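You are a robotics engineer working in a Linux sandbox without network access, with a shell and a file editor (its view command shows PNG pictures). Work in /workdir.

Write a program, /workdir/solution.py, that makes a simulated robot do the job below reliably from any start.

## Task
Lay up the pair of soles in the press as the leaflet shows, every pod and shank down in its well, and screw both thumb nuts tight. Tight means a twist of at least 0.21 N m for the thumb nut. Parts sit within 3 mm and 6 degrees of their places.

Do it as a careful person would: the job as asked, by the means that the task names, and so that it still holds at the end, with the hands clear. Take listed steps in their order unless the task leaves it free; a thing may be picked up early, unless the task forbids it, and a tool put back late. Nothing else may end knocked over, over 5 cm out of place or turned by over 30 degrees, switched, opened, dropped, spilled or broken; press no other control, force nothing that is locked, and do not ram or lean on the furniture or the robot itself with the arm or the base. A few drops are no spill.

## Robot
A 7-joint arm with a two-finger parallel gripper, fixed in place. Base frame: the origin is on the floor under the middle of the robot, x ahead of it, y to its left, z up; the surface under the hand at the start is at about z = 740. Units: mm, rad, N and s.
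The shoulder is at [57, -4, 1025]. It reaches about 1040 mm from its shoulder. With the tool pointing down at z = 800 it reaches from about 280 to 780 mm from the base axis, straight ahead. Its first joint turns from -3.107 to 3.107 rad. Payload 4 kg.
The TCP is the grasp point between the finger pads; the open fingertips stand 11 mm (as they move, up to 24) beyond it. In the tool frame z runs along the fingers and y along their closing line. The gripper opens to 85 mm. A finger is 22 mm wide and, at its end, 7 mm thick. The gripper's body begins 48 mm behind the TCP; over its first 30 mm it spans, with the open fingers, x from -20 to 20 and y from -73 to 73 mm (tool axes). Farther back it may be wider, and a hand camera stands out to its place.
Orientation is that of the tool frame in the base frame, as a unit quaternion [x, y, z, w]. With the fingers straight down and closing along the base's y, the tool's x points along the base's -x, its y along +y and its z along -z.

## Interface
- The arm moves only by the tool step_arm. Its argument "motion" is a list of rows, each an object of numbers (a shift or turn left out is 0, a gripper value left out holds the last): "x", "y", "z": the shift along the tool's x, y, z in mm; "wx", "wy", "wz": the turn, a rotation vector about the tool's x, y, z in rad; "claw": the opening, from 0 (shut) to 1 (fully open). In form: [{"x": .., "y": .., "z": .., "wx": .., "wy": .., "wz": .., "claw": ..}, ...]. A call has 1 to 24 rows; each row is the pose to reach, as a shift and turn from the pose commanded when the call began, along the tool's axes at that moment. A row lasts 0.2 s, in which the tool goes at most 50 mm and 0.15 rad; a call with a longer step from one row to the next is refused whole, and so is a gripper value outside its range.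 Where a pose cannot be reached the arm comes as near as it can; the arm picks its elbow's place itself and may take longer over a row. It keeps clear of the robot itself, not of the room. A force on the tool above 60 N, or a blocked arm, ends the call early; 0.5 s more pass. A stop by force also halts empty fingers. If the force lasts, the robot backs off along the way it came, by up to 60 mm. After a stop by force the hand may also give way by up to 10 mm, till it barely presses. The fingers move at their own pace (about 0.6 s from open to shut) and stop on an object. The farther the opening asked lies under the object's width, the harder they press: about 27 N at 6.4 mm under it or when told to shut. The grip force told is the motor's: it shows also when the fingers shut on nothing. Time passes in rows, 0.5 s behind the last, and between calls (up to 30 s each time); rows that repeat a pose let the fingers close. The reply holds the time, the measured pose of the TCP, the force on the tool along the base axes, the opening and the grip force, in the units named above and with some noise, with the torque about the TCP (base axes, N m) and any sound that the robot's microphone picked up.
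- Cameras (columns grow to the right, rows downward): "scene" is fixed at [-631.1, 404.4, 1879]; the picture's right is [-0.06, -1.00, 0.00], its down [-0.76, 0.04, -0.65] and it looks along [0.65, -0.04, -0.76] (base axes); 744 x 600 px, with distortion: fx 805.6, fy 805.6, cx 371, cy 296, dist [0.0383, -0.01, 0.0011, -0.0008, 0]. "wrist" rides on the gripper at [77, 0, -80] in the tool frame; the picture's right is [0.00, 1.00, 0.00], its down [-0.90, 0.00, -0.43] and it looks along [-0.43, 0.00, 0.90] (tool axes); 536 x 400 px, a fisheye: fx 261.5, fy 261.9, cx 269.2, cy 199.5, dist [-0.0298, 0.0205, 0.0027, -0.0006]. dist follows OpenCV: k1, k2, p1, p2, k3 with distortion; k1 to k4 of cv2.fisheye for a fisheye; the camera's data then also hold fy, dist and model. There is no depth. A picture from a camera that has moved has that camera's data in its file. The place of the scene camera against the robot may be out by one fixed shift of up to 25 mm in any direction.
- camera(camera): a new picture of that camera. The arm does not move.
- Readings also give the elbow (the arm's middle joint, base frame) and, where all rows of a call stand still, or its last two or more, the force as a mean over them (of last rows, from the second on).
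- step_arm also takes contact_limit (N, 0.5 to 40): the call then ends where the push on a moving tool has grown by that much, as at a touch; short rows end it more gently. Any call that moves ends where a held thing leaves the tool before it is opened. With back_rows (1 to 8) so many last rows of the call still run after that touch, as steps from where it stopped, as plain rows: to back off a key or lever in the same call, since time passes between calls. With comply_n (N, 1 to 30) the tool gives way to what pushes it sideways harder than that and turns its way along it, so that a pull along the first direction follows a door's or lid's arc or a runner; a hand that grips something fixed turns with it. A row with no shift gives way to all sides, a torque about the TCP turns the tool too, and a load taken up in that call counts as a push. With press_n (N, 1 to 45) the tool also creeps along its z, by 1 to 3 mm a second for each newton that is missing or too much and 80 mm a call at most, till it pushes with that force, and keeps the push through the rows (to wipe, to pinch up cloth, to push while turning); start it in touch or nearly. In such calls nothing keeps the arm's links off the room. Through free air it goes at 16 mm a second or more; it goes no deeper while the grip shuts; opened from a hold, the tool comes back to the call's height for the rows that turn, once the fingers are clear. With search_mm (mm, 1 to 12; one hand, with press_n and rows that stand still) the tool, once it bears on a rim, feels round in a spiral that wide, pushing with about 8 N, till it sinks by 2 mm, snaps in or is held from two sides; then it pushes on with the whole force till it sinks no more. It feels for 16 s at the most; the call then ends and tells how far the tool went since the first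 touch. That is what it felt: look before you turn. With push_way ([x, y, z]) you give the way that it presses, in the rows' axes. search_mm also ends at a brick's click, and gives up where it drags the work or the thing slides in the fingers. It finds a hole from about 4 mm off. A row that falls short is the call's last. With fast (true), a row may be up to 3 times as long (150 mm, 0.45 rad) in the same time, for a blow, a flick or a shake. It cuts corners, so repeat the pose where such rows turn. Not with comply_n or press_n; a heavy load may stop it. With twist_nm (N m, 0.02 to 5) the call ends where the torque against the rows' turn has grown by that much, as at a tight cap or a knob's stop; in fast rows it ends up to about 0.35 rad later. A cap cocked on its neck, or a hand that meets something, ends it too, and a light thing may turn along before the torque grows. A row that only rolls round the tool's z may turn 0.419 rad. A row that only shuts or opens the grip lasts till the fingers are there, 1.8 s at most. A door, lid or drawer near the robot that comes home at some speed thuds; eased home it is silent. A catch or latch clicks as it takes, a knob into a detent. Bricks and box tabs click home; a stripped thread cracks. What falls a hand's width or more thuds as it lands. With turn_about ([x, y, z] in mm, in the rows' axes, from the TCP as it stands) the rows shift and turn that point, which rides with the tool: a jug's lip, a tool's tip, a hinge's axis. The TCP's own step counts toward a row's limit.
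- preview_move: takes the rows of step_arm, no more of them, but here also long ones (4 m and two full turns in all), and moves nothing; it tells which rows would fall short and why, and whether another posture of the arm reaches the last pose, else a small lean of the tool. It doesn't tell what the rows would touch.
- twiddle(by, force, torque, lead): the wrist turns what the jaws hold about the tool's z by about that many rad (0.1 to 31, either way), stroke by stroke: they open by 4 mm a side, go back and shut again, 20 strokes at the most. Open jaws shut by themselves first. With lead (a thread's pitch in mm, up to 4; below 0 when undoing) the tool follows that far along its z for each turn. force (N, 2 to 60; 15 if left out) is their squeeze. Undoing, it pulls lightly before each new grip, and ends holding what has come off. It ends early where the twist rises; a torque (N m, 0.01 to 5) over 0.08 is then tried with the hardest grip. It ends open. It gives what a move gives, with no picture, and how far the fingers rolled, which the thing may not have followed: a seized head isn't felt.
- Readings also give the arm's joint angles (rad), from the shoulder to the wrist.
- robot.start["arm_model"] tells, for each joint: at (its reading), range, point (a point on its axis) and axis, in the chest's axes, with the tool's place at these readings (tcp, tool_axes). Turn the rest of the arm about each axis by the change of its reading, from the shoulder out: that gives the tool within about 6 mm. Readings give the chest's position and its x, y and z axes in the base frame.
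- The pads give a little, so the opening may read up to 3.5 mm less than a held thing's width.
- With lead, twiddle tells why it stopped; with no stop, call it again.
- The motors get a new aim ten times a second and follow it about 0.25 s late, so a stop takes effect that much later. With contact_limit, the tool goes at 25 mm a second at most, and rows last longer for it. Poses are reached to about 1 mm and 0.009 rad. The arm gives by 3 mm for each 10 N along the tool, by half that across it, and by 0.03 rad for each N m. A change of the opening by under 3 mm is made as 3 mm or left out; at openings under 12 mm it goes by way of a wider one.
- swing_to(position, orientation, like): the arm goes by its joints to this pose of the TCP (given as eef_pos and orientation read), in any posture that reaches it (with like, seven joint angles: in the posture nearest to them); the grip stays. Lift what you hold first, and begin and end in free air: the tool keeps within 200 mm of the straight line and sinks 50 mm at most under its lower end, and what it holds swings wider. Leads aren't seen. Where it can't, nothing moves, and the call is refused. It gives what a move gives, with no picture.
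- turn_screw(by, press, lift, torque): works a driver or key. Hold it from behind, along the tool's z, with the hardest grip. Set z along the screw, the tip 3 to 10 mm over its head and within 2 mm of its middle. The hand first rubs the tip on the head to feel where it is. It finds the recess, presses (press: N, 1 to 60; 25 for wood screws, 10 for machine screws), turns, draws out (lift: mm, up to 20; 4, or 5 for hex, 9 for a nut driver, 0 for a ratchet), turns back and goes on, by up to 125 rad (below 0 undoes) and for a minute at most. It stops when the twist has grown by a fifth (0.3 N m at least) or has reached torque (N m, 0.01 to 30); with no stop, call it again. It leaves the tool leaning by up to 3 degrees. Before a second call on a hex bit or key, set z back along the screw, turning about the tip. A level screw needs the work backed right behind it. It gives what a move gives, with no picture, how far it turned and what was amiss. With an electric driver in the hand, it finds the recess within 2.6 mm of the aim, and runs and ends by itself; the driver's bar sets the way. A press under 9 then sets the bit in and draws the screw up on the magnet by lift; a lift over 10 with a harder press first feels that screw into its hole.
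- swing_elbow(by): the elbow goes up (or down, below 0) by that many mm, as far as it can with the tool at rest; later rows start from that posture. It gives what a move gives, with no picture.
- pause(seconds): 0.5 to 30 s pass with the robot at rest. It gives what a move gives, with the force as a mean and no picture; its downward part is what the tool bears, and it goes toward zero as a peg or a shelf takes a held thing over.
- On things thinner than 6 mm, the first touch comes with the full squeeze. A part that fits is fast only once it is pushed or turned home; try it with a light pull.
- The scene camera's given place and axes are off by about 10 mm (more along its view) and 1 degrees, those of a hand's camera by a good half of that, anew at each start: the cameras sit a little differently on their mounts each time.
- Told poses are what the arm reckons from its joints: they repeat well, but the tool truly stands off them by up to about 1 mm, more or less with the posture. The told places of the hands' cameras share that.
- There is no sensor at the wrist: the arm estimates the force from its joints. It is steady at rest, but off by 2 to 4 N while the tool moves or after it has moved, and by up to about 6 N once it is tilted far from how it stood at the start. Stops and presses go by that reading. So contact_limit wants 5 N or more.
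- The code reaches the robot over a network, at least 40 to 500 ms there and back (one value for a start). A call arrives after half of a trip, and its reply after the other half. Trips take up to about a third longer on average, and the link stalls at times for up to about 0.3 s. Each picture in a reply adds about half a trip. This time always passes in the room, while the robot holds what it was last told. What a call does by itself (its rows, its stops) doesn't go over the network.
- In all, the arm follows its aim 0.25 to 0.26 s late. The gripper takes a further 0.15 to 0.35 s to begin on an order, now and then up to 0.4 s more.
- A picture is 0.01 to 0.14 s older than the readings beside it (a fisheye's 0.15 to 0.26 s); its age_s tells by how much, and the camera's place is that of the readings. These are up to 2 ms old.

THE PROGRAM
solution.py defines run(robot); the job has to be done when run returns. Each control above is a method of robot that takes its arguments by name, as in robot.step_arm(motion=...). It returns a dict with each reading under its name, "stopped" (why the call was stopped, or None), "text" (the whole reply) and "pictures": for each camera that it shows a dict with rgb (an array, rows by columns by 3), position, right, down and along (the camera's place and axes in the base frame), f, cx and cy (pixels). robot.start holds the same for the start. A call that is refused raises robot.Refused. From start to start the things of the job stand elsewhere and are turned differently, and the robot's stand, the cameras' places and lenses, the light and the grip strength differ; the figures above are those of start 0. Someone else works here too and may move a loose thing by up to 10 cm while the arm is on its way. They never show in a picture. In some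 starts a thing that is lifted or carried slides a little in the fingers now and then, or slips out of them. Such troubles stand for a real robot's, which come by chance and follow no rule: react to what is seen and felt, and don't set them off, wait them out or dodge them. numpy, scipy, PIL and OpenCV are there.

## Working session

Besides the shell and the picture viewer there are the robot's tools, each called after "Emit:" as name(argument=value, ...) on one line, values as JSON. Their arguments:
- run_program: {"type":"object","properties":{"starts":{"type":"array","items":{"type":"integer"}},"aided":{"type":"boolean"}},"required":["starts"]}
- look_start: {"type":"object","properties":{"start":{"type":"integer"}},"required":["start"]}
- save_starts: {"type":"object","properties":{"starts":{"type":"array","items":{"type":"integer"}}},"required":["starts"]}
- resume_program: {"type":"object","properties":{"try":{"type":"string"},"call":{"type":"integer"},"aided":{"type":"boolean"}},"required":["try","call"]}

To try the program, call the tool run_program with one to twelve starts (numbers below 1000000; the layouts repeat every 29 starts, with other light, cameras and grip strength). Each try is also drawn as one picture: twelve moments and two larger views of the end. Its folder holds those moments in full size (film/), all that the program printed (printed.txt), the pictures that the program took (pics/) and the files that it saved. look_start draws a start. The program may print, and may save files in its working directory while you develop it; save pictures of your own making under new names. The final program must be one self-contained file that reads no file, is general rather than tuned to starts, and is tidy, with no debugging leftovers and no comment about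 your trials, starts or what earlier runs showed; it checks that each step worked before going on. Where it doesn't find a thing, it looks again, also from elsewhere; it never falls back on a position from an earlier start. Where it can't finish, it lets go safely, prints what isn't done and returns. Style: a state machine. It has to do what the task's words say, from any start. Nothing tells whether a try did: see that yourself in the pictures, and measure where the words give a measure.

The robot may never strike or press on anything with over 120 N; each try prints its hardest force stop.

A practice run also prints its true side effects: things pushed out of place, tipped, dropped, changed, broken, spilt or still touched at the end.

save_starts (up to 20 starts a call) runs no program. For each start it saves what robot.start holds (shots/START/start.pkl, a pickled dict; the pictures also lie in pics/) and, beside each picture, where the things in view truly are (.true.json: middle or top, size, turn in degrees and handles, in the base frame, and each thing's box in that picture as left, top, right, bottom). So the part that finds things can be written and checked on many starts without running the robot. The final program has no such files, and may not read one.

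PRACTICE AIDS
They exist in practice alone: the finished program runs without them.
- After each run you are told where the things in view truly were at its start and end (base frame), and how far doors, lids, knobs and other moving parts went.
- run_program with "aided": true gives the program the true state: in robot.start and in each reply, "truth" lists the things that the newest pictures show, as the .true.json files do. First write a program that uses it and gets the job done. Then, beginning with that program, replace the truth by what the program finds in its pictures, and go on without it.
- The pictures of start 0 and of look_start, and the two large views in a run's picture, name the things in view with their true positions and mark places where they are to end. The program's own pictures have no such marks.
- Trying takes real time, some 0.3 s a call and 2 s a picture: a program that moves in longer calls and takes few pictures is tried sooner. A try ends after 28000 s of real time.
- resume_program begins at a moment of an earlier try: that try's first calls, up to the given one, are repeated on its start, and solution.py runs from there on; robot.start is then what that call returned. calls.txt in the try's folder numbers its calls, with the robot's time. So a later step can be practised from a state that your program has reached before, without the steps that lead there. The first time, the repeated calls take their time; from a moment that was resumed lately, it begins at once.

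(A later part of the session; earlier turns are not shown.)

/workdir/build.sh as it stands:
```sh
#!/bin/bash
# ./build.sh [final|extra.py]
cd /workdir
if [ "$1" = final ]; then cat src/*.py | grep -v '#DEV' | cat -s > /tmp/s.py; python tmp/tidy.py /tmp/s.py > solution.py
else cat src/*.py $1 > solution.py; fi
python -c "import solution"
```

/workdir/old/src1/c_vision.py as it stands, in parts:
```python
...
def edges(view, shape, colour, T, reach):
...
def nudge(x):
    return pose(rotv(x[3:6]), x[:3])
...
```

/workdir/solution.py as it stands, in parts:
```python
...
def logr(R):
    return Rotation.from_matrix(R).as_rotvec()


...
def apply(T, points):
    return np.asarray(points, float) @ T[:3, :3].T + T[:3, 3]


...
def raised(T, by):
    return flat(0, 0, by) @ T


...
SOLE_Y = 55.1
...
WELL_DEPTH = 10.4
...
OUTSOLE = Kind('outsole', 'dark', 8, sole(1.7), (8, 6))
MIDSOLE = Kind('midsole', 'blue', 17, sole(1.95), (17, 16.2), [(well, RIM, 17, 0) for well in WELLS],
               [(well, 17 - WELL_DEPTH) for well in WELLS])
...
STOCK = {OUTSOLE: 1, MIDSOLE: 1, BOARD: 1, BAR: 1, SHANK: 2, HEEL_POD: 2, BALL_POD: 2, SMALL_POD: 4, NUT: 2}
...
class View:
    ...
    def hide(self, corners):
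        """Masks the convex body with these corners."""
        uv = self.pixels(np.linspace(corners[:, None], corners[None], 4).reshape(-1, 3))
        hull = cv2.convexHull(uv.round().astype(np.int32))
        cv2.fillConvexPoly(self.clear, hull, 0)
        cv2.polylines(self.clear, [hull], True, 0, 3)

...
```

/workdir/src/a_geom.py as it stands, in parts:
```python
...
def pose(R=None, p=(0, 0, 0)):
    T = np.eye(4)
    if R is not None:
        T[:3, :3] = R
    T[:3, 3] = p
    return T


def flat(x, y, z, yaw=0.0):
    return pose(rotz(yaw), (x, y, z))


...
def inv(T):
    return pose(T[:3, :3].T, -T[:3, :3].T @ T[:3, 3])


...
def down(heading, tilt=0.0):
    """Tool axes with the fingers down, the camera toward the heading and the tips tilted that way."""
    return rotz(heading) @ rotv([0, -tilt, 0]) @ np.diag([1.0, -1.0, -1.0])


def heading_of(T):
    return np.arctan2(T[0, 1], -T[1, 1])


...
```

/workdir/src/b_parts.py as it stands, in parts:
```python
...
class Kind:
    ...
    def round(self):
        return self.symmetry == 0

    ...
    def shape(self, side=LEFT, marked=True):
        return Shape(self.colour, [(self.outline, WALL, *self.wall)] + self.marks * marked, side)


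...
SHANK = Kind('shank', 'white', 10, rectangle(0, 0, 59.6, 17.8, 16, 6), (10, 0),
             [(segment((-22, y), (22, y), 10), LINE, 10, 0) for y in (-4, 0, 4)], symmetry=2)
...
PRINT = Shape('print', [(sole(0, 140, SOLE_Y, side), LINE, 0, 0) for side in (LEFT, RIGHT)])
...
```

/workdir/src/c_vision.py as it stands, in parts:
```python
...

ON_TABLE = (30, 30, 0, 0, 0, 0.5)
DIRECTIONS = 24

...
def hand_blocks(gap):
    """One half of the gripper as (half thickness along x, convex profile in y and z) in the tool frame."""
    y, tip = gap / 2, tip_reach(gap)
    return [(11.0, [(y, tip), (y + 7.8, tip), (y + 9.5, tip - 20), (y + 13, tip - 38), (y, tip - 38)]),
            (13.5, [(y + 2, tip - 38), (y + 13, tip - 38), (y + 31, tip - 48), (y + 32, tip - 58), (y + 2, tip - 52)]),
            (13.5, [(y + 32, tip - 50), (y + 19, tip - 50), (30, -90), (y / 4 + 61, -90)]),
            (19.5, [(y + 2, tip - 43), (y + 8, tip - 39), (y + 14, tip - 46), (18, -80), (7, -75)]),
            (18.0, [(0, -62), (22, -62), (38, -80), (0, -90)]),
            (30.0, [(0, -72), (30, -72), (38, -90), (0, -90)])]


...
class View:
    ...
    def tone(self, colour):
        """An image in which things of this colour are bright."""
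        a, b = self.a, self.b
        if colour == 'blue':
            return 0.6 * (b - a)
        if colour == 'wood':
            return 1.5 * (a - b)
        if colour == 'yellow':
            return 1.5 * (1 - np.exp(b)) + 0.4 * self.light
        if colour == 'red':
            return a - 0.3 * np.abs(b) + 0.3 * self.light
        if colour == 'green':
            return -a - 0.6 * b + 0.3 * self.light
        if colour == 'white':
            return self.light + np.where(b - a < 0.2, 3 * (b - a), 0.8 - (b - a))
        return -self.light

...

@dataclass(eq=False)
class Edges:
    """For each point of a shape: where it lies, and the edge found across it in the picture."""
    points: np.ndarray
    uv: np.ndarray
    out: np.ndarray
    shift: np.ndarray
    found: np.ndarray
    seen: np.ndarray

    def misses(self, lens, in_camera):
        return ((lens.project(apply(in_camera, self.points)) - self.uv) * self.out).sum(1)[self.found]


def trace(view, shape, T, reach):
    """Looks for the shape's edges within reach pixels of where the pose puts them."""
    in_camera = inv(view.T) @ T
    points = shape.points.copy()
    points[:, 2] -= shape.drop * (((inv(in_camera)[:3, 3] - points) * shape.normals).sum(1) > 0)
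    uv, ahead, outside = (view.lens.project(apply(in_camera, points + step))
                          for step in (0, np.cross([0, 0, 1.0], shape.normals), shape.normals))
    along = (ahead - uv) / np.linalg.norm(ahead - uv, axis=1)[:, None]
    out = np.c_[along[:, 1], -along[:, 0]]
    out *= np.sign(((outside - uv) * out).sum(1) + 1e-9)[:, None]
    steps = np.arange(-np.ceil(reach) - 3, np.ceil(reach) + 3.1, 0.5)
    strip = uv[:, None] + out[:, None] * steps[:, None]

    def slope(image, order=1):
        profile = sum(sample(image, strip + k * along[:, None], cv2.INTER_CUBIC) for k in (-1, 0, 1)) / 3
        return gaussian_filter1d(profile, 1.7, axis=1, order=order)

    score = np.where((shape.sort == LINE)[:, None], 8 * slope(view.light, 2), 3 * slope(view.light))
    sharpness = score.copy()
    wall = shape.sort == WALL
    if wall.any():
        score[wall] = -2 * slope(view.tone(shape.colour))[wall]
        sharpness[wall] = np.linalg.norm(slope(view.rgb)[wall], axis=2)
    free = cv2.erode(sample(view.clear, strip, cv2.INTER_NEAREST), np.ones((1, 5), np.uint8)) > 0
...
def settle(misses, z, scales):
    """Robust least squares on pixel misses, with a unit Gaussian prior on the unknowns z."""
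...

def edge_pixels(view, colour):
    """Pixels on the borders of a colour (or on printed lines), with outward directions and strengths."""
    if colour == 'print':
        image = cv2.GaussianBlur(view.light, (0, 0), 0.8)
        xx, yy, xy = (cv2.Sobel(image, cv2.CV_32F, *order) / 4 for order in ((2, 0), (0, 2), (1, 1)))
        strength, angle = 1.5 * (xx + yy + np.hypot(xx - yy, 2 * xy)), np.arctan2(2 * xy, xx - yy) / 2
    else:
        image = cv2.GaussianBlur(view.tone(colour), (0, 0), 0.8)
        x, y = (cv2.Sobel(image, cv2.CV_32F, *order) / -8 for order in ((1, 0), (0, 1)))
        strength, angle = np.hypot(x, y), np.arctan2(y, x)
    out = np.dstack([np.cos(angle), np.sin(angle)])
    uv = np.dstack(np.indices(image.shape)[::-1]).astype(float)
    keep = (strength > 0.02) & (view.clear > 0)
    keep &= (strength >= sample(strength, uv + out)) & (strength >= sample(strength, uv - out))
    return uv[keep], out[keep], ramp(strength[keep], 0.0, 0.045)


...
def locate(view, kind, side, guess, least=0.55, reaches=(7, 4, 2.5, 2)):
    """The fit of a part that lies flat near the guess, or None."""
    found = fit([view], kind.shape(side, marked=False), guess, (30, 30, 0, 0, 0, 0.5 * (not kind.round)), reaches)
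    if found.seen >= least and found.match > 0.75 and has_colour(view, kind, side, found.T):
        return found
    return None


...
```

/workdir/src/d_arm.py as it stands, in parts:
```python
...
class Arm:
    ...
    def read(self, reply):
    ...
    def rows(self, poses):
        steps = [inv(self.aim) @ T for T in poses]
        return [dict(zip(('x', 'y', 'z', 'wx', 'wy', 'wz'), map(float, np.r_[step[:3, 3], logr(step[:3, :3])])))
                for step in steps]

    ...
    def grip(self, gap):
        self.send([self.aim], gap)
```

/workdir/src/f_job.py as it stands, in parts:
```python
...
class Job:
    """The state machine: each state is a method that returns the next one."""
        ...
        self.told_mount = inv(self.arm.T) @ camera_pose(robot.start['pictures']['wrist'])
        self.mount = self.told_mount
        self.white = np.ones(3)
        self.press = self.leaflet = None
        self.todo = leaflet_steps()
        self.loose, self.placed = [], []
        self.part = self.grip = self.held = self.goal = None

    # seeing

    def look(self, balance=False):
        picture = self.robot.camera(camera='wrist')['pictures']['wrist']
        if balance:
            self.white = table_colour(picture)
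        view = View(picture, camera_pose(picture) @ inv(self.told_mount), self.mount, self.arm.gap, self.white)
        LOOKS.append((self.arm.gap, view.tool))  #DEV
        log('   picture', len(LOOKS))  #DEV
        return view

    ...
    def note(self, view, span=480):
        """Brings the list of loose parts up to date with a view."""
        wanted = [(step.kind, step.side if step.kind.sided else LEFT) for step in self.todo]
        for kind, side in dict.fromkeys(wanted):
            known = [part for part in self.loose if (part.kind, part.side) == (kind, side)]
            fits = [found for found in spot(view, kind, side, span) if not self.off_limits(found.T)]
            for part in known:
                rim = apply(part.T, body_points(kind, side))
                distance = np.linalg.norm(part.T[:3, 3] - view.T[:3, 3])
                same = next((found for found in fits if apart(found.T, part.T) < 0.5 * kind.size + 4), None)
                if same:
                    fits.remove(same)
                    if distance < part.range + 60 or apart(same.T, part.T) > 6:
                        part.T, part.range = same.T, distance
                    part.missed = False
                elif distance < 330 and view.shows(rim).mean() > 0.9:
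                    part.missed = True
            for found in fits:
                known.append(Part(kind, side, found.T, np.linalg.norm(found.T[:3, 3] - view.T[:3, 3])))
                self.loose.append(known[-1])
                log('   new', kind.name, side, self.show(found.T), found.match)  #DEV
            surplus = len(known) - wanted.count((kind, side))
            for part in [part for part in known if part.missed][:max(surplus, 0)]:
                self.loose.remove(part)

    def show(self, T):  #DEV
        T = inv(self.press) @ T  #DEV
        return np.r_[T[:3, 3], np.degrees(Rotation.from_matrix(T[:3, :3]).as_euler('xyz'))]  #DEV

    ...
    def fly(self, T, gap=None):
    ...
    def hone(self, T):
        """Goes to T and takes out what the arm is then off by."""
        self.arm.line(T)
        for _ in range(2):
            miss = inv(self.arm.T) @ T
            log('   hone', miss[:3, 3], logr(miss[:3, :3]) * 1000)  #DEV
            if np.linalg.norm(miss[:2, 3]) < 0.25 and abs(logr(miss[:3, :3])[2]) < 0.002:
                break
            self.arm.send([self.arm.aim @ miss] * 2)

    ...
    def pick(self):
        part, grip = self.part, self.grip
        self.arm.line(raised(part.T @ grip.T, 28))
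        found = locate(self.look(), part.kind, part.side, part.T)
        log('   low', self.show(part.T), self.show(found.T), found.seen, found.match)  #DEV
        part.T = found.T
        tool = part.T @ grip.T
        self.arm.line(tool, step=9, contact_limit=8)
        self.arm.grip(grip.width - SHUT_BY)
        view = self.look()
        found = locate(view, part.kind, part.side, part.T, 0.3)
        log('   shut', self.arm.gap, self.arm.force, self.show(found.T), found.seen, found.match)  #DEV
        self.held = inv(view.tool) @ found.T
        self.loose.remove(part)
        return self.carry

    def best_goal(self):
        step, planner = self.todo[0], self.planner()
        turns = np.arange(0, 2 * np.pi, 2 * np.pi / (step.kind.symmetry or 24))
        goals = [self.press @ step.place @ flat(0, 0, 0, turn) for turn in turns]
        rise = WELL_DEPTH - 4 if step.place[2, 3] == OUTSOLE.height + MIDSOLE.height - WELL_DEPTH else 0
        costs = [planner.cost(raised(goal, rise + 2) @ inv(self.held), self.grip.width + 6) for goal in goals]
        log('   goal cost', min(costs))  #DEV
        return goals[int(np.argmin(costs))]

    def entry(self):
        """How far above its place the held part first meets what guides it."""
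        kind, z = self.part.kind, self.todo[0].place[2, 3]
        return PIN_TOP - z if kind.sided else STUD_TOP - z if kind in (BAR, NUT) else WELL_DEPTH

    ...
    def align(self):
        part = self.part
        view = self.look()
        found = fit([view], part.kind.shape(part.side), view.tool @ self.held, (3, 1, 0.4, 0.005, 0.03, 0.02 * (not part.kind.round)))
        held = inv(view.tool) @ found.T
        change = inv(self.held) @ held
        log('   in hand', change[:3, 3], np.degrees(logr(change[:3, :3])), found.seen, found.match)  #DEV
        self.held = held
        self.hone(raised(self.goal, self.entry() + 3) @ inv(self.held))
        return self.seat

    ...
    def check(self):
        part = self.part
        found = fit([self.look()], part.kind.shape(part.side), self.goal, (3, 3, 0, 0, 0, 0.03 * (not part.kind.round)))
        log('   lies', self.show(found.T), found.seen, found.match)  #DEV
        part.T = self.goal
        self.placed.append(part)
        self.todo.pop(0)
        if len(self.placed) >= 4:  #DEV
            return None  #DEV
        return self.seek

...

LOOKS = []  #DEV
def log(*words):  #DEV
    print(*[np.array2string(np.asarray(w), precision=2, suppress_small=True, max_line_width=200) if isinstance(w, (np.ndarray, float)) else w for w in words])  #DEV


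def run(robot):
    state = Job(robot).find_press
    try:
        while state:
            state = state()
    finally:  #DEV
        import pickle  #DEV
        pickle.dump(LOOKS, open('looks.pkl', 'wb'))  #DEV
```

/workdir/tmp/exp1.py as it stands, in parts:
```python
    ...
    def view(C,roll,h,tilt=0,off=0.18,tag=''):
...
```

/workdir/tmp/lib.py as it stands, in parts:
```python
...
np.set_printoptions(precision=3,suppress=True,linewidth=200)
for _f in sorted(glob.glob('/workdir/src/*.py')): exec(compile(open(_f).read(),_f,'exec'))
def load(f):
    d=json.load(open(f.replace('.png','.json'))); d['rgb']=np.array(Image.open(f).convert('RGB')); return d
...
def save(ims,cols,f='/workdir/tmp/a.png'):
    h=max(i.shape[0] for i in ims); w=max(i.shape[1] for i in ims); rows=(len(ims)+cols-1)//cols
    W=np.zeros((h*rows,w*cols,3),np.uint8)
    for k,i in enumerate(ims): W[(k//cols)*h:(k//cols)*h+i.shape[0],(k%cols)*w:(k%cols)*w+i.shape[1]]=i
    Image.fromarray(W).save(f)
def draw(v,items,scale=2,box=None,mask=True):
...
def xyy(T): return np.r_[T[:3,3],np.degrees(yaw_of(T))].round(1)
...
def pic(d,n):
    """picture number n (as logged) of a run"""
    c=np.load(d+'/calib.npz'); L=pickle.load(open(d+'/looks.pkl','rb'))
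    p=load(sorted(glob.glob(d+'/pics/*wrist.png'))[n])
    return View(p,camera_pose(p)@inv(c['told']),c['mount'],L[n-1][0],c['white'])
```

View /workdir/tmp/a.png

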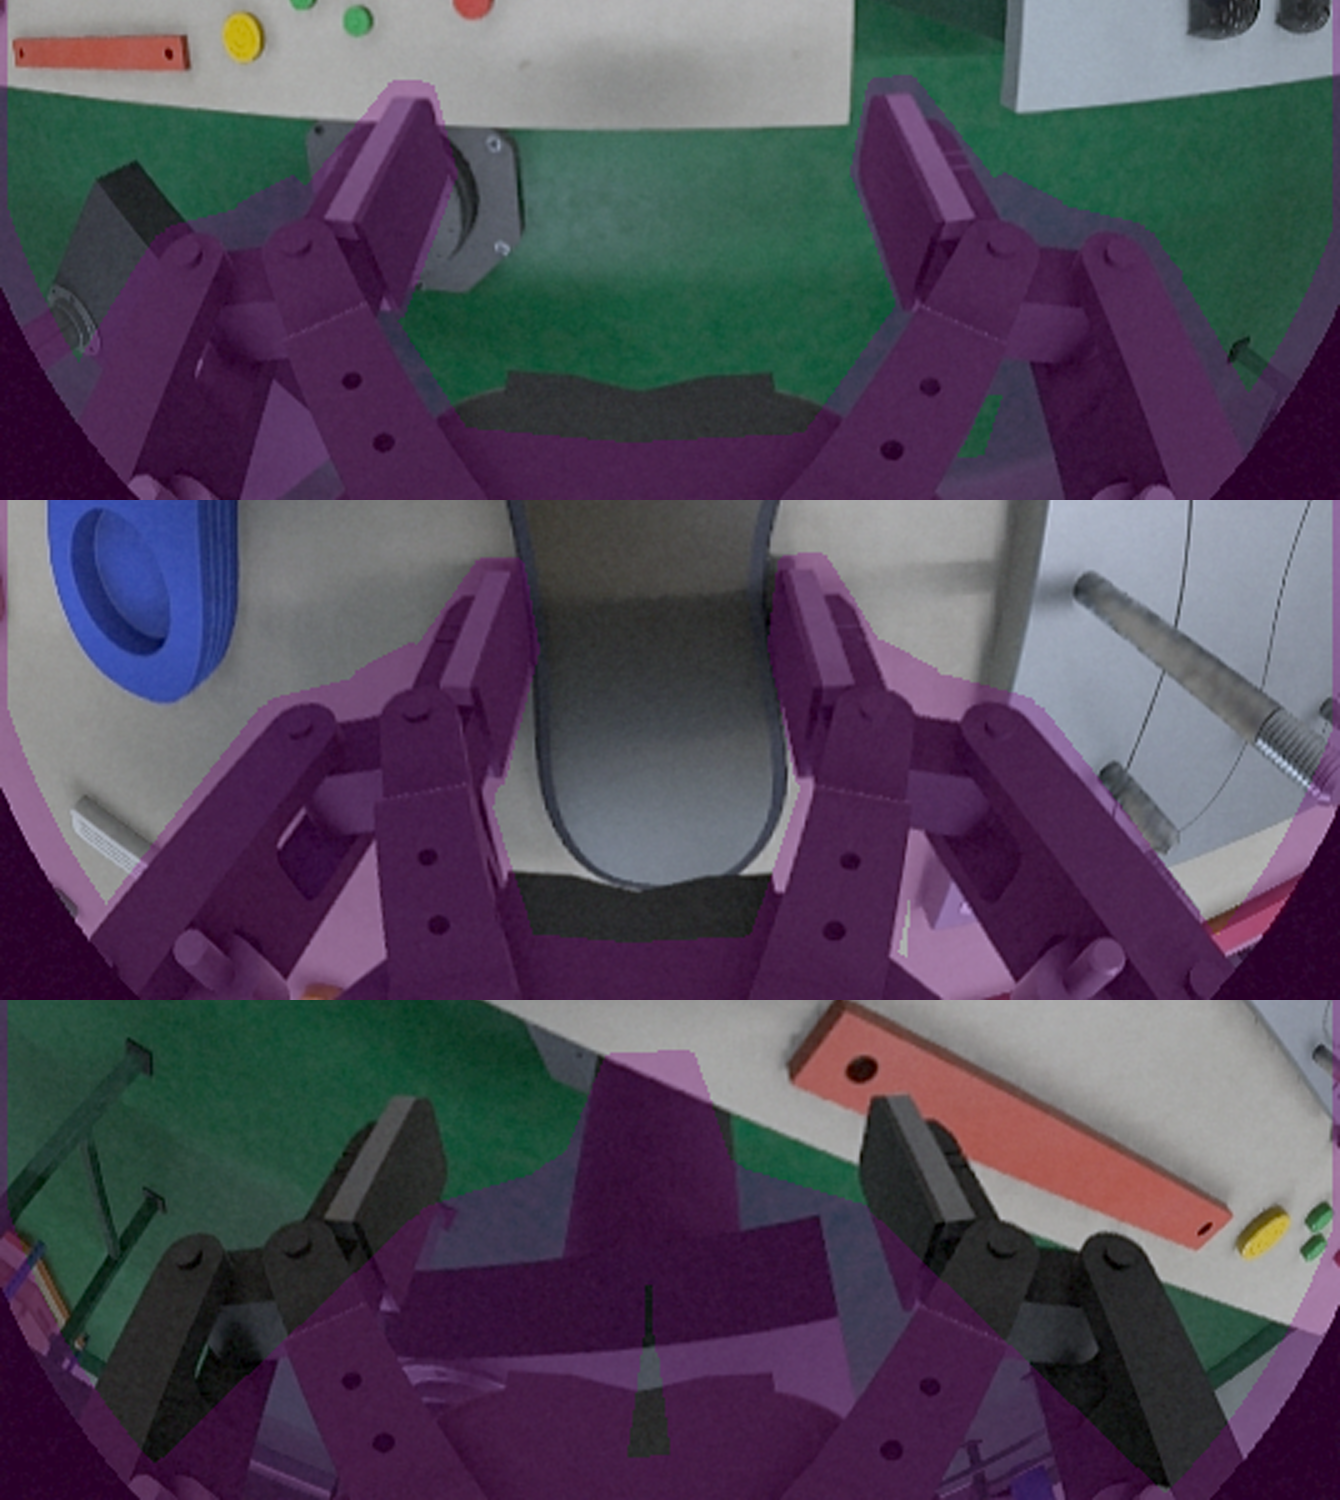

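```bash
cd /workdir && python - <<'E'
s=open('src/c_vision.py').read()
s=s.replace("(18.0, [(0, -62), (22, -62), (38, -80), (0, -90)])","(18.0, [(0, -53), (18, -53), (38, -75), (0, -90)])")
s=s.replace(" + 0.4 * self.light","").replace(" + 0.3 * self.light","")
a=s.index('@dataclass(eq=False)\nclass Fit'); b=s.index('def edge_pixels')
s=s[:a]+'''@dataclass(eq=False)
class Fit:
    """A pose, the share of the shape that is in view, the share of that which lies on edges, and its stretch."""
    T: np.ndarray
    seen: float
    match: float
    stretch: np.ndarray


def fit(views, shape, guess, slack, reaches=(7, 4, 2.5, 2), stretch=(0, 0)):
    """Moves the shape onto its edges.

    The slack tells how freely it shifts along and turns about its own axes, and, if it has two more
    entries, how freely it stretches along x and y, as soft things do in the grip.
    """
    axes = np.eye(8)[:len(slack)] * np.array(slack)[:, None]
    axes = axes[axes.any(1)]

    def placed(z):
        step = z @ axes
        return guess @ nudge(step) @ np.diag([*(1 + step[6:] + stretch), 1, 1])

    z = np.zeros(len(axes))
    for reach in reaches:
        traced = [(view, trace(view, shape, placed(z), reach)) for view in views]

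        def misses(z):
            return np.concatenate([edges.misses(view.lens, inv(view.T) @ placed(z)) for view, edges in traced])

        z = settle(misses, z, np.geomspace(reach / 2, max(reach / 6, 0.4), 5))
    traced = [trace(view, shape, placed(z), 2) for view in views]
    seen = sum(edges.seen.sum() for edges in traced)
    hits = sum((edges.found & (np.abs(edges.shift) < 1)).sum() for edges in traced)
    return Fit(guess @ nudge(z @ axes), seen / len(views) / len(shape.points), hits / max(seen, 1), (z @ axes)[6:] + stretch)


'''+s[b:]
s=s.replace("ON_TABLE = (30, 30, 0, 0, 0, 0.5)\n","")
s=s.replace("(((inv(in_camera)[:3, 3] - points)","(((np.linalg.inv(in_camera)[:3, 3] - points)")
open('src/c_vision.py','w').write(s)
s=open('src/f_job.py').read()
s=s.replace('''        found = locate(view, part.kind, part.side, part.T, 0.3)
        log('   shut', self.arm.gap, self.arm.force, self.show(found.T), found.seen, found.match)  #DEV
''','''        if part.kind.round:
            part.T = flat(*part.T[:3, 3], heading_of(tool))
        found = fit([view], part.kind.shape(part.side), part.T, (5, 5, 0, 0, 0, 0.1 * (not part.kind.round), 0.02, 0.05), (12, 7, 4, 2.5, 2))
        log('   shut', self.arm.gap, self.arm.force, self.show(found.T), found.seen, found.match, found.stretch * 100)  #DEV
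        self.stretch = found.stretch
''')
s=s.replace("0.02 * (not part.kind.round)))\n        held","0.02 * (not part.kind.round)), stretch=self.stretch)\n        held")
s=s.replace("                log('   new', kind.name, side, self.show(found.T), found.match)  #DEV\n","")
s=s.replace("        log('   picture', len(LOOKS))  #DEV\n","")
s=s.replace("def log(*words):  #DEV\n    print(*[","def log(*words):  #DEV\n    print('%3d' % len(LOOKS), *[")
open('src/f_job.py','w').write(s)
E
./build.sh; grep -n camera runs/009_start0/calls.txt | sed -n 15,19p
```

```text
31:31 70.8 s camera
33:33 76.2 s camera
36:36 85.2 s camera
38:38 88.1 s camera
41:41 92.7 s camera
```

Emit:
run_program(starts=[0])

```text
start 0: the program ran to its end; ended at 172 s after 91 calls; force stops 0; side effects: none; picture: runs/010_start0/film.png
truly, at the start (base frame, mm): left outsole middle [288.0, 581.0, 744.0], turned -45.0 degrees; left midsole middle [662.0, 228.0, 748.0], turned -45.0 degrees; left press board middle [141.0, 810.0, 752.0], turned -40.0 degrees; yellow heel pod middle [34.0, 524.0, 745.0], turned -134.0 degrees; red ball pod middle [132.0, 456.0, 745.0], turned 34.0 degrees; green small pod middle [-90.0, 656.0, 745.0], turned 18.0 degrees; green small pod middle [7.0, 583.0, 745.0], turned -65.0 degrees; white arch shank middle [41.0, 631.0, 745.0], turned -162.0 degrees; right outsole middle [599.0, 312.0, 744.0], turned -47.0 degrees; right midsole middle [241.0, 705.0, 748.0], turned -60.0 degrees; right press board middle [776.0, 159.0, 752.0], turned -35.0 degrees; yellow heel pod middle [425.0, 153.0, 745.0], turned 95.0 degrees; red ball pod middle [579.0, 36.0, 745.0], turned -38.0 degrees; green small pod middle [489.0, 132.0, 745.0],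 turned 27.0 degrees; green small pod middle [508.0, 87.0, 745.0], turned -53.0 degrees; white arch shank middle [729.0, -28.0, 745.0], turned -9.0 degrees
truly, at the end (base frame, mm): left outsole middle [392.0, 462.0, 756.0], turned -45.0 degrees; left midsole middle [393.0, 462.0, 768.0], turned -45.0 degrees; left press board middle [141.0, 810.0, 752.0], turned -40.0 degrees; yellow heel pod middle [34.0, 524.0, 745.0], turned -134.0 degrees; red ball pod middle [132.0, 456.0, 745.0], turned 34.0 degrees; green small pod middle [-90.0, 656.0, 745.0], turned 18.0 degrees; green small pod middle [7.0, 583.0, 745.0], turned -65.0 degrees; white arch shank middle [41.0, 631.0, 745.0], turned -162.0 degrees; right outsole middle [469.0, 384.0, 756.0], turned -44.0 degrees; right midsole middle [469.0, 383.0, 768.0], turned -45.0 degrees; right press board middle [776.0, 159.0, 752.0], turned -35.0 degrees; yellow heel pod middle [425.0, 153.0, 745.0], turned 95.0 degrees; red ball pod middle [579.0, 36.0, 745.0], turned -38.0 degrees; green small pod middle [489.0, 132.0, 745.0], turned 27.0 degrees; green small pod middle [508.0, 87.0, 745.0], turned -53.0 degrees; white arch shank middle [729.0, -28.0, 745.0], turned -9.0 degrees
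  6 press [431.35 422.5  752.  ] 44.72 miss 0.12
  7 leaflet [ 184.18 -118.51  -12.      0.      0.      1.54]
 12 missing []
 12 == outsole (left) [  8.79 212.69 -12.     0.     0.     0.32]
 14    low [  9.65 211.98 -12.     0.     0.     0.17] [  9.82 211.52 -12.     0.     0.     0.14] 1. 1.
 15    shut 52.5 [-0.9 -0.6 -0.2] [  9.74 211.23 -12.     0.     0.    -2.01] 0.71 0.96 [-0.69 -3.75]
 15    goal cost 0.04
 16    in hand [-0.04 -0.02 -0.14] [-0.    0.   -0.03] 0.7 1.
 16    hone [ 0.21  0.5  -0.11] [-5.   -2.66  0.64]
 16    hone [-0.22 -0.29 -0.39] [-0.06  5.98  1.1 ]
 16    seat 0.12 [-0.34 54.88  0.12 -0.02 -0.38 -0.3 ]
 17    lies [-0.61 54.3   0.    0.    0.   -0.12] 1. 0.97
 17 == outsole (right) [  40.08 -197.83  -12.      0.      0.     -1.7 ]
 19    low [  41.22 -197.92  -12.      0.      0.     -1.89] [  41.16 -198.1   -12.      0.      0.     -1.93] 1. 1.
 20    shut 52.8 [0.6 0.9 1.1] [  41.81 -200.07  -12.      0.      0.     -1.28] 0.68 0.99 [-0.57 -3.69]
 20    goal cost 0.01
 21    in hand [-0.03  0.03 -0.09] [-0.01 -0.05  0.08] 0.69 0.99
 21    hone [ 0.2  -0.09  0.06] [-1.11 -2.81  3.6 ]
 21    hone [-0.44  0.63 -0.26] [ 0.7  -0.33 -4.44]
 21    seat -0.05 [ -0.68 -55.1   -0.05   0.09  -0.05  -0.04]
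 22    lies [ -1.06 -55.23   0.     0.     0.     0.49] 1. 0.96
 22 == midsole (left) [  26.26 -301.5   -12.      0.      0.     -0.39]
 24    low [  26.93 -301.67  -12.      0.      0.     -0.32] [  27.02 -301.99  -12.      0.      0.     -0.39] 1. 0.99
 25    shut 53.5 [ 0.7  0.9 -1.9] [  25.89 -303.59  -12.      0.      0.     -4.5 ] 0.79 0.97 [-0.07 -0.47]
 25    goal cost 0.03
 26    in hand [-0.01  0.01 -0.06] [-0.   -0.04 -0.  ] 0.79 0.96
 26    hone [0.19 0.33 0.1 ] [-4.94  1.66 -4.85]
 26    hone [-0.02  0.18  0.47] [ 0.97 -4.1   7.29]
 26    seat -0.13 [ 0.33 55.61  7.87 -0.09  0.02 -0.11]
 27    lies [ 0.39 54.07  8.    0.    0.   -0.05] 1. 0.95
 27 == midsole (right) [ 64.2  333.55 -12.     0.     0.   -15.04]
 29    low [ 63.01 333.58 -12.     0.     0.   -15.21] [ 62.78 333.68 -12.     0.     0.   -15.18] 1. 1.
 30    shut 54.1 [ 1.2  0.7 -2.1] [ 62.11 332.18 -12.     0.     0.   -12.95] 0.8 0.96 [-0.11 -0.71]
 30    goal cost 0.
 31    in hand [-2.87  0.99 -1.07] [0.   3.26 1.61] 0.79 0.94
 31    hone [-0.37  0.31 -0.09] [ 4.94 -1.94  2.37]
 31    hone [-0.96 -0.5   0.29] [-1.73  6.04 -2.89]
 31    seat 0.59 [ -0.5  -54.56   8.59  -0.15  -0.03  -0.06]
 32    lies [ -0.64 -56.08   8.     0.     0.    -0.01] 1. 0.94
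```

```bash
cd /workdir && mkdir -p dev && python - <<'E'
s=open('src/f_job.py').read()
a=s.index('LOOKS = []  #DEV')
s=s[:a]+'''def run(robot):
    Job(robot).work()
'''
s=s.replace('''    # seeing
''','''    def work(self, state=None):
        state = state or self.find_press
        while state:
            snapshot(self, state)  #DEV
            state = state()

    # seeing
''')
s=s.replace("""        if len(self.placed) >= 4:  #DEV
            return None  #DEV
""","""        if len(self.placed) >= STOP:  #DEV
            return None  #DEV
""")
s=s.replace("""        self.hone(raised(self.goal, self.entry() + 3) @ inv(self.held))
""","""        if self.entry() == WELL_DEPTH:
            view.hide(apply(view.tool @ self.held, [(x, y, z) for x, y in part.kind.outline[0] for z in (0, 10)]))
            base = next(p for p in self.placed if p.kind is MIDSOLE and p.side == self.todo[0].side)
            found = fit([view], MIDSOLE.shape(base.side), base.T, (2, 2, 0, 0, 0, 0.02), (4, 2.5, 2))
            log('   midsole', self.show(base.T), self.show(found.T), found.seen, found.match)  #DEV
            self.goal = found.T @ inv(base.T) @ self.goal
            self.goal_base = found.T
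        self.hone(raised(self.goal, self.entry() + 3) @ inv(self.held))
""")
s=s.replace("""        goals = [self.press @ step.place @ flat(0, 0, 0, turn) for turn in turns]
""","""        place = self.press @ step.place
        if self.entry() == WELL_DEPTH:
            base = next(p for p in self.placed if p.kind is MIDSOLE and p.side == step.side)
            place = base.T @ inv(flat(0, step.side * SOLE_Y, OUTSOLE.height)) @ step.place
        goals = [place @ flat(0, 0, 0, turn) for turn in turns]
""")
s=s.replace("        part.T = self.goal\n","        part.T = found.T if part.kind.sided else self.goal\n")
s=s.replace("        for _ in range(2):\n            miss","        for _ in range(2):\n            miss").replace("np.linalg.norm(miss[:2, 3]) < 0.25 and abs(logr(miss[:3, :3])[2]) < 0.002","np.linalg.norm(miss[:2, 3]) < 0.5 and abs(logr(miss[:3, :3])[2]) * self.part.kind.size < 0.6")
open('src/f_job.py','w').write(s)
E
cat > dev/tail.py <<'E'


# ---- development harness
import pickle, io, base64
LOOKS, SNAPS, CALLS = [], {}, [0]
def log(*words):
    print('%3d' % len(LOOKS), *[np.array2string(np.asarray(w), precision=2, suppress_small=True, max_line_width=200) if isinstance(w, (np.ndarray, float)) else w for w in words])
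class _Counted:
    def __init__(s, robot): s._r = robot; s.start = robot.start; s.Refused = robot.Refused
    def __getattr__(s, name):
        f = getattr(s._r, name)
        def call(**kw):
            CALLS[0] += 1
            return f(**kw)
        return call
class _P(pickle.Pickler):
    def persistent_id(s, o):
        if isinstance(o, Kind): return 'K' + o.name
        if isinstance(o, _Counted): return 'robot'
        if isinstance(o, type) and globals().get(o.__name__) is o: return 'C' + o.__name__
        if getattr(o, '__self__', None).__class__ is Job: return 'M' + o.__name__
def snapshot(job, state):
    f = io.BytesIO(); _P(f).dump((job.__dict__, state.__name__))
    SNAPS.setdefault(CALLS[0], (state.__name__, str(job.todo[0]) if job.todo else '', f.getvalue()))
def run(robot):
    robot = _Counted(robot)
    try:
        if RESUME is None:
            return Job(robot).work()
        job = Job.__new__(Job)
        class _U(pickle.Unpickler):
            def persistent_load(s, k):
                if k[0] == 'M': return getattr(job, k[1:])
                return robot if k == 'robot' else globals()[k[1:]] if k[0] == 'C' else next(x for x in STOCK if x.name == k[1:])
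        CALLS[0] = RESUME[0]
        d, name = _U(io.BytesIO(base64.b64decode(RESUME[1]))).load()
        job.__dict__.update(FRESH); job.__dict__.update(d)
        np.savez('calib.npz', mount=job.mount, told=job.told_mount, press=job.press, white=job.white)
        job.work(getattr(job, RESUME[2] or name))
    finally:
        pickle.dump(LOOKS, open('looks.pkl', 'wb')); pickle.dump(SNAPS, open('snaps.pkl', 'wb'))
FRESH = {}
E
cat > build.py <<'E'
"""build.py final | build.py [stop=N] [from=RUN:CALL[:state]] [extra=file]"""
import sys,glob,pickle,base64,re,subprocess
src=''.join(open(f).read() for f in sorted(glob.glob('/workdir/src/*.py')))
o=dict(a.split('=') for a in sys.argv[1:] if '=' in a)
if 'final' in sys.argv:
    out=''.join(l for l in src.splitlines(True) if '#DEV' not in l)
    out=re.sub(r'\n\n\n+(    )',r'\n\n\1',out); out=re.sub(r'\n{4,}','\n\n\n',out)
else:
    out=src+open('/workdir/dev/tail.py').read()+f"STOP = {o.get('stop',99)}\n"
    if 'from' in o:
        run,call,*st=o['from'].split(':'); S=pickle.load(open(glob.glob(f'/workdir/runs/{run}*')[0]+'/snaps.pkl','rb'))
        out+=f"RESUME = ({call}, {base64.b64encode(S[int(call)][2])!r}, {(st or [None])[0]!r})\n"
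    else: out+="RESUME = None\n"
    if 'extra' in o: out+=open(o['extra']).read()
open('/workdir/solution.py','w').write(out)
subprocess.run([sys.executable,'-c','import solution'],cwd='/workdir')
E
cat > snaps.py <<'E'
import sys,glob,pickle
S=pickle.load(open(glob.glob(f'/workdir/runs/{sys.argv[1]}*')[0]+'/snaps.pkl','rb'))
print('; '.join(f'{k} {v[0]} {v[1]}' for k,v in S.items() if len(sys.argv)<3 or v[0] in sys.argv[2:]))
E
rm build.sh; python build.py stop=14
```

```text
(no output)
```

Emit:
run_program(starts=[0])

```text
start 0: the program crashed; ended at 198 s after 103 calls; force stops 0; side effects: none; picture: runs/011_start0/film.png
truly, at the start (base frame, mm): left outsole middle [288.0, 581.0, 744.0], turned -45.0 degrees; left midsole middle [662.0, 228.0, 748.0], turned -45.0 degrees; left press board middle [141.0, 810.0, 752.0], turned -40.0 degrees; yellow heel pod middle [34.0, 524.0, 745.0], turned -134.0 degrees; red ball pod middle [132.0, 456.0, 745.0], turned 34.0 degrees; green small pod middle [-90.0, 656.0, 745.0], turned 18.0 degrees; green small pod middle [7.0, 583.0, 745.0], turned -65.0 degrees; white arch shank middle [41.0, 631.0, 745.0], turned -162.0 degrees; right outsole middle [599.0, 312.0, 744.0], turned -47.0 degrees; right midsole middle [241.0, 705.0, 748.0], turned -60.0 degrees; right press board middle [776.0, 159.0, 752.0], turned -35.0 degrees; yellow heel pod middle [425.0, 153.0, 745.0], turned 95.0 degrees; red ball pod middle [579.0, 36.0, 745.0], turned -38.0 degrees; green small pod middle [489.0, 132.0, 745.0], turned 27.0 degrees; green small pod middle [508.0, 87.0, 745.0], turned -53.0 degrees; white arch shank middle [729.0, -28.0, 745.0], turned -9.0 degrees
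truly, at the end (base frame, mm): left outsole middle [392.0, 462.0, 756.0], turned -45.0 degrees; left midsole middle [392.0, 462.0, 768.0], turned -45.0 degrees; left press board middle [141.0, 810.0, 752.0], turned -40.0 degrees; yellow heel pod middle [34.0, 524.0, 745.0], turned -134.0 degrees; red ball pod middle [132.0, 456.0, 745.0], turned 34.0 degrees; green small pod middle [-90.0, 656.0, 745.0], turned 18.0 degrees; green small pod middle [7.0, 583.0, 745.0], turned -65.0 degrees; white arch shank middle [41.0, 631.0, 745.0], turned -162.0 degrees; right outsole middle [470.0, 384.0, 756.0], turned -45.0 degrees; right midsole middle [469.0, 384.0, 768.0], turned -45.0 degrees; right press board middle [776.0, 159.0, 752.0], turned -35.0 degrees; yellow heel pod middle [425.0, 153.0, 745.0], turned 95.0 degrees; red ball pod middle [579.0, 36.0, 745.0], turned -38.0 degrees; green small pod middle [489.0, 132.0, 745.0], turned 27.0 degrees; green small pod middle [508.0, 87.0, 745.0], turned -53.0 degrees; white arch shank middle [380.0, 457.0, 772.0], turned -45.0 degrees
1.4 -2.5] [  26.15 -303.04  -12.      0.      0.     -3.14] 0.78 0.97 [-0.2  -0.65]
 25    goal cost 0.04
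 26    in hand [-0.02  0.   -0.04] [-0.01 -0.   -0.03] 0.78 0.96
 26    hone [ 0.58 -0.09  0.24] [-3.63  3.37 -0.91]
 26    hone [-0.94  0.33  0.18] [ 3.24 -2.31 -0.3 ]
 26    seat -0.03 [-0.36 55.63  7.97 -0.03 -0.07  0.07]
 27    lies [-0.09 54.    8.    0.    0.   -0.12] 1. 0.95
 27 == midsole (right) [ 64.38 333.35 -12.     0.     0.   -15.12]
 29    low [ 63.26 333.58 -12.     0.     0.   -15.18] [ 63.11 333.45 -12.     0.     0.   -15.19] 1. 1.
 30    shut 54.1 [ 1.   1.3 -1.6] [ 62.99 331.81 -12.     0.     0.   -12.85] 0.8 0.96 [-0.3  -0.78]
 30    goal cost 0.
 31    in hand [-0.05  0.06 -0.05] [-0.02 -0.02  0.05] 0.8 0.96
 31    hone [0.32 0.23 1.01] [-1.42  0.58 -2.23]
 31    seat -0.34 [ -0.4  -54.59   7.66   0.21  -0.02  -0.1 ]
 32    lies [ -0.77 -55.14   8.     0.     0.     0.32] 1. 0.93
 32 == shank (left) [-107.26 -530.52  -12.      0.      0.     36.44]
 34    low [-106.68 -530.35  -12.      0.      0.     36.13] [-106.5  -530.57  -12.      0.      0.     36.3 ] 1. 1.
 35    shut 18.2 [ 1.4  0.5 -1.4] [-105.71 -531.59  -12.      0.      0.     36.27] 0.68 1. [ 0.57 -0.06]
 35    goal cost 0.05
 36    in hand [-0.09  0.02 -0.02] [-0.    0.07 -0.15] 0.68 1.
 36    midsole [-0.09 54.    8.    0.    0.   -0.12] [-0.52 54.11  8.    0.    0.   -0.04] 0.67 0.95
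 36    hone [ 0.7  -0.45  1.16] [ 0.81  0.32 -0.44]
 36    hone [ 0.14  0.4  -0.44] [ 0.04  2.16 -0.44]
 36    stopped: stopped in row 6: the force on the tool changed by as much as was asked; the commanded pose now lies on the row's line, as far along as the tool got force [-0.2  0.4 -1.5] z 801.3
 36    seat 6.76 [-12.4   60.94  21.36  -0.     0.12  -0.06]
 37    lies [-13.02  59.22  14.6    0.     0.    -0.15] 1. 1.
Traceback (most recent call last):
  File "solution.py", line 1132, in run
    return Job(robot).work()
           ~~~~~~~~~~~~~~~^^
  File "solution.py", line 865, in work
    state = state()
  File "solution.py", line 996, in seek
    self.part = part = min(parts, key=lambda part: apart(part.T, self.press @ step.place))
                       ~~~^^^^^^^^^^^^^^^^^^^^^^^^^^^^^^^^^^^^^^^^^^^^^^^^^^^^^^^^^^^^^^^^
ValueError: min() iterable argument is empty
```

```bash
cd /workdir/tmp && cat > t.py <<'E'
from lib import *
d='../runs/011_start0'; c=np.load(d+'/calib.npz'); P=c['press']
def show(T):
    return np.r_[T[:3,3],np.degrees(Rotation.from_matrix(T[:3,:3]).as_euler('xyz'))].round(2)
for r in ('007','009','010','011'):
    k=np.load(f'../runs/{r}_start0/calib.npz'); D=inv(k['told'])@k['mount']; print(r,D[:3,3],logr(D[:3,:3])*1e3,xyy(k['press']), k['mount'][:3,3])
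for n in (33,34,35):
    v=pic(d,n); f=fit([v],SHANK.shape(),P@flat(-106.5,-531,-12,np.radians(36.3)),(5,5,0,0,0,.1)); print(n,show(inv(P)@f.T),show(inv(v.tool)@f.T))
for n in (2,3,4,5,6,7,16,17,21,22):
    v=pic(d,n); f=fit([v],PRINT,P,(5,5,5,0,0,.1)); print(n,show(inv(P)@f.T),f.match,show(inv(P)@v.tool))
for n in (27,31,32,36,37):
    v=pic(d,n); f=fit([v],MIDSOLE.shape(),P@flat(0,54.5,8),(5,5,0,0,0,.1)); print(n,show(inv(P)@f.T),f.match)
save([draw(pic(d,n),[],3,(150,100,390,330),False) for n in (35,36,37)],3)
E
python t.py
```

```text
007 [ 5.011  2.982 -8.441] [-4.625  5.748 12.005] [431.5 422.7 752.   44.8] [ 77.374   4.423 -89.049]
009 [ 4.982  3.029 -8.491] [-4.547  4.955 11.828] [431.3 422.8 752.   44.8] [ 77.353   4.394 -89.114]
010 [ 4.955  3.207 -8.586] [-4.506  5.156 14.12 ] [431.4 422.5 752.   44.7] [ 77.233   4.368 -89.277]
011 [ 4.982  3.029 -8.491] [-4.546  4.955 11.827] [431.3 422.8 752.   44.8] [ 77.353   4.394 -89.114]
33 [-106.68 -530.35  -12.      0.      0.     36.32] [  1.13  -1.49 128.51 179.96   0.05   0.19]
34 [-106.5  -530.56  -12.      0.      0.     36.26] [ -0.19  -1.1   55.93 179.93   0.06   0.25]
35 [-105.69 -531.57  -12.      0.      0.     36.25] [ -0.03  -0.21  27.92 179.95   0.06   0.25]
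2 [-0.6  -0.01  0.11  0.    0.   -0.01] 0.9919678714859438 [  4.26  45.97 140.03 179.98  -5.8   90.47]
3 [ 0.09 -0.21 -0.04  0.    0.    0.05] 0.996031746031746 [-20.26  65.26 115.64 179.73 -11.39   0.52]
4 [ 0.19 -0.   -0.23  0.    0.   -0.01] 1.0 [-65.15   4.25 170.21 180.   -16.76   0.53]
5 [-0.01  0.14  0.05  0.    0.   -0.04] 0.9959839357429718 [-19.94 -55.49 115.34 179.9  -11.38   0.73]
6 [-0.61  0.06 -0.46  0.    0.    0.05] 0.9838709677419355 [  3.63 -34.59 140.15 179.94  -5.7  -89.3 ]
7 [ 0.06 -0.02 -0.44  0.    0.   -0.03] 0.9964285714285714 [-39.92  -1.58 288.61 179.85 -19.91  -0.01]
16 [-0.16 -0.57  0.23  0.    0.    0.05] 0.62890625 [-25.92  58.13  73.86 179.8  -10.22   1.7 ]
17 [-0.46  0.87  1.53  0.    0.   -0.14] 0.71484375 [ -26.42   57.15   94.39 -179.9   -10.66    1.63]
21 [ 0.07 -2.21  1.83  0.    0.   -0.19] 0.47035573122529645 [-26.24 -61.01  73.68 179.96 -10.11  -0.95]
22 [ 0.25 -1.14  7.57  0.    0.    0.08] 0.5803921568627451 [-25.91 -61.02  93.85 179.83 -10.23  -0.98]
27 [-0.09 54.    8.    0.    0.   -0.12] 0.9509803921568627
31 [-0.18 53.49  8.    0.    0.   -0.19] 0.9571984435797666
32 [-0.05 54.53  8.    0.    0.   -0.18] 0.9125475285171103
36 [-0.52 54.1   8.    0.    0.   -0.03] 0.8571428571428571
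37 [-0.47 53.81  8.    0.    0.    0.12] 0.8880597014925373
```

View /workdir/tmp/a.png

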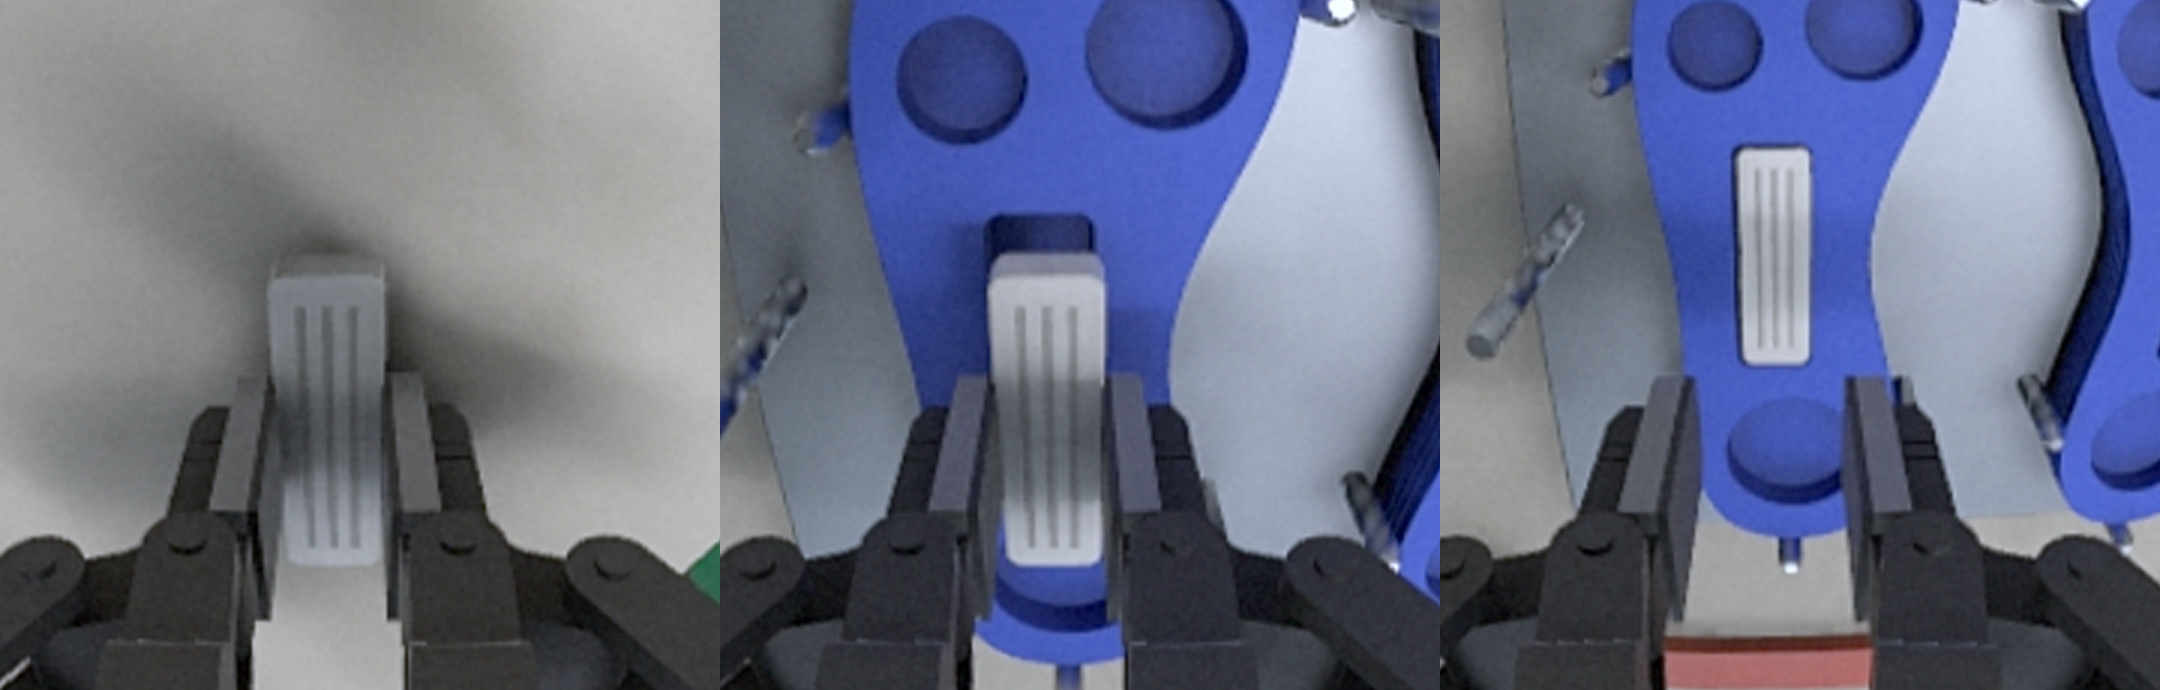

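```bash
cd /workdir && python snaps.py 011 seek && cat > dev/x1.py <<'E'
def _x(self):
    A=self.arm
    T0=self.press@pose(down(np.pi/2),(-8,24,130))
    self.fly(T0); print(A.robot.step_arm(motion=[{}])['text'])
    def rep(tag,T):
        E=inv(self.press)@A.T; G=inv(self.press)@T
        print('%-8s'%tag,(E[:3,3]-G[:3,3]).round(2),(logr(E[:3,:3]@G[:3,:3].T)*1e3).round(1),A.joints)
    def go(tag,T,n=3,**kw):
        a=A.aim.copy(); rows=A.rows([pose(T[:3,:3],a[:3,3]+(T[:3,3]-a[:3,3])*k/n) for k in range(1,n+1)])
        A.read(A.robot.step_arm(motion=rows,**kw)); A.aim=T.copy(); rep(tag,T)
    go('hold',T0); go('hold',T0,10)
    for k in range(2):
        go('up',raised(T0,20))
        for z in (14,10,6,2,0): go('dn%d'%z,raised(T0,z))
    go('up',raised(T0,20)); go('slow',T0,10,contact_limit=20)
    T=T0
    for k in range(5):
        T=self.press@flat(0.3,0,0)@inv(self.press)@T; go('x+.3',T,1)
    for k in range(5):
        T=self.press@flat(0,0.3,0)@inv(self.press)@T; go('y+.3',T,1)
    for k in range(5):
        T=T@flat(0,0,0,0.002); go('rz+2',T,1)
    v=self.look(); D=inv(A.T)@v.tool; print(D[:3,3],logr(D[:3,:3])*1e3)
Job.x=_x
E
python build.py from=011:$(python snaps.py 011 seek | sed 's/.*; //;s/ .*//'):x extra=dev/x1.py
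```

```text
25 seek outsole (left); 40 seek outsole (right); 54 seek midsole (left); 71 seek midsole (right); 86 seek shank (left); 103 seek shank (right)
```

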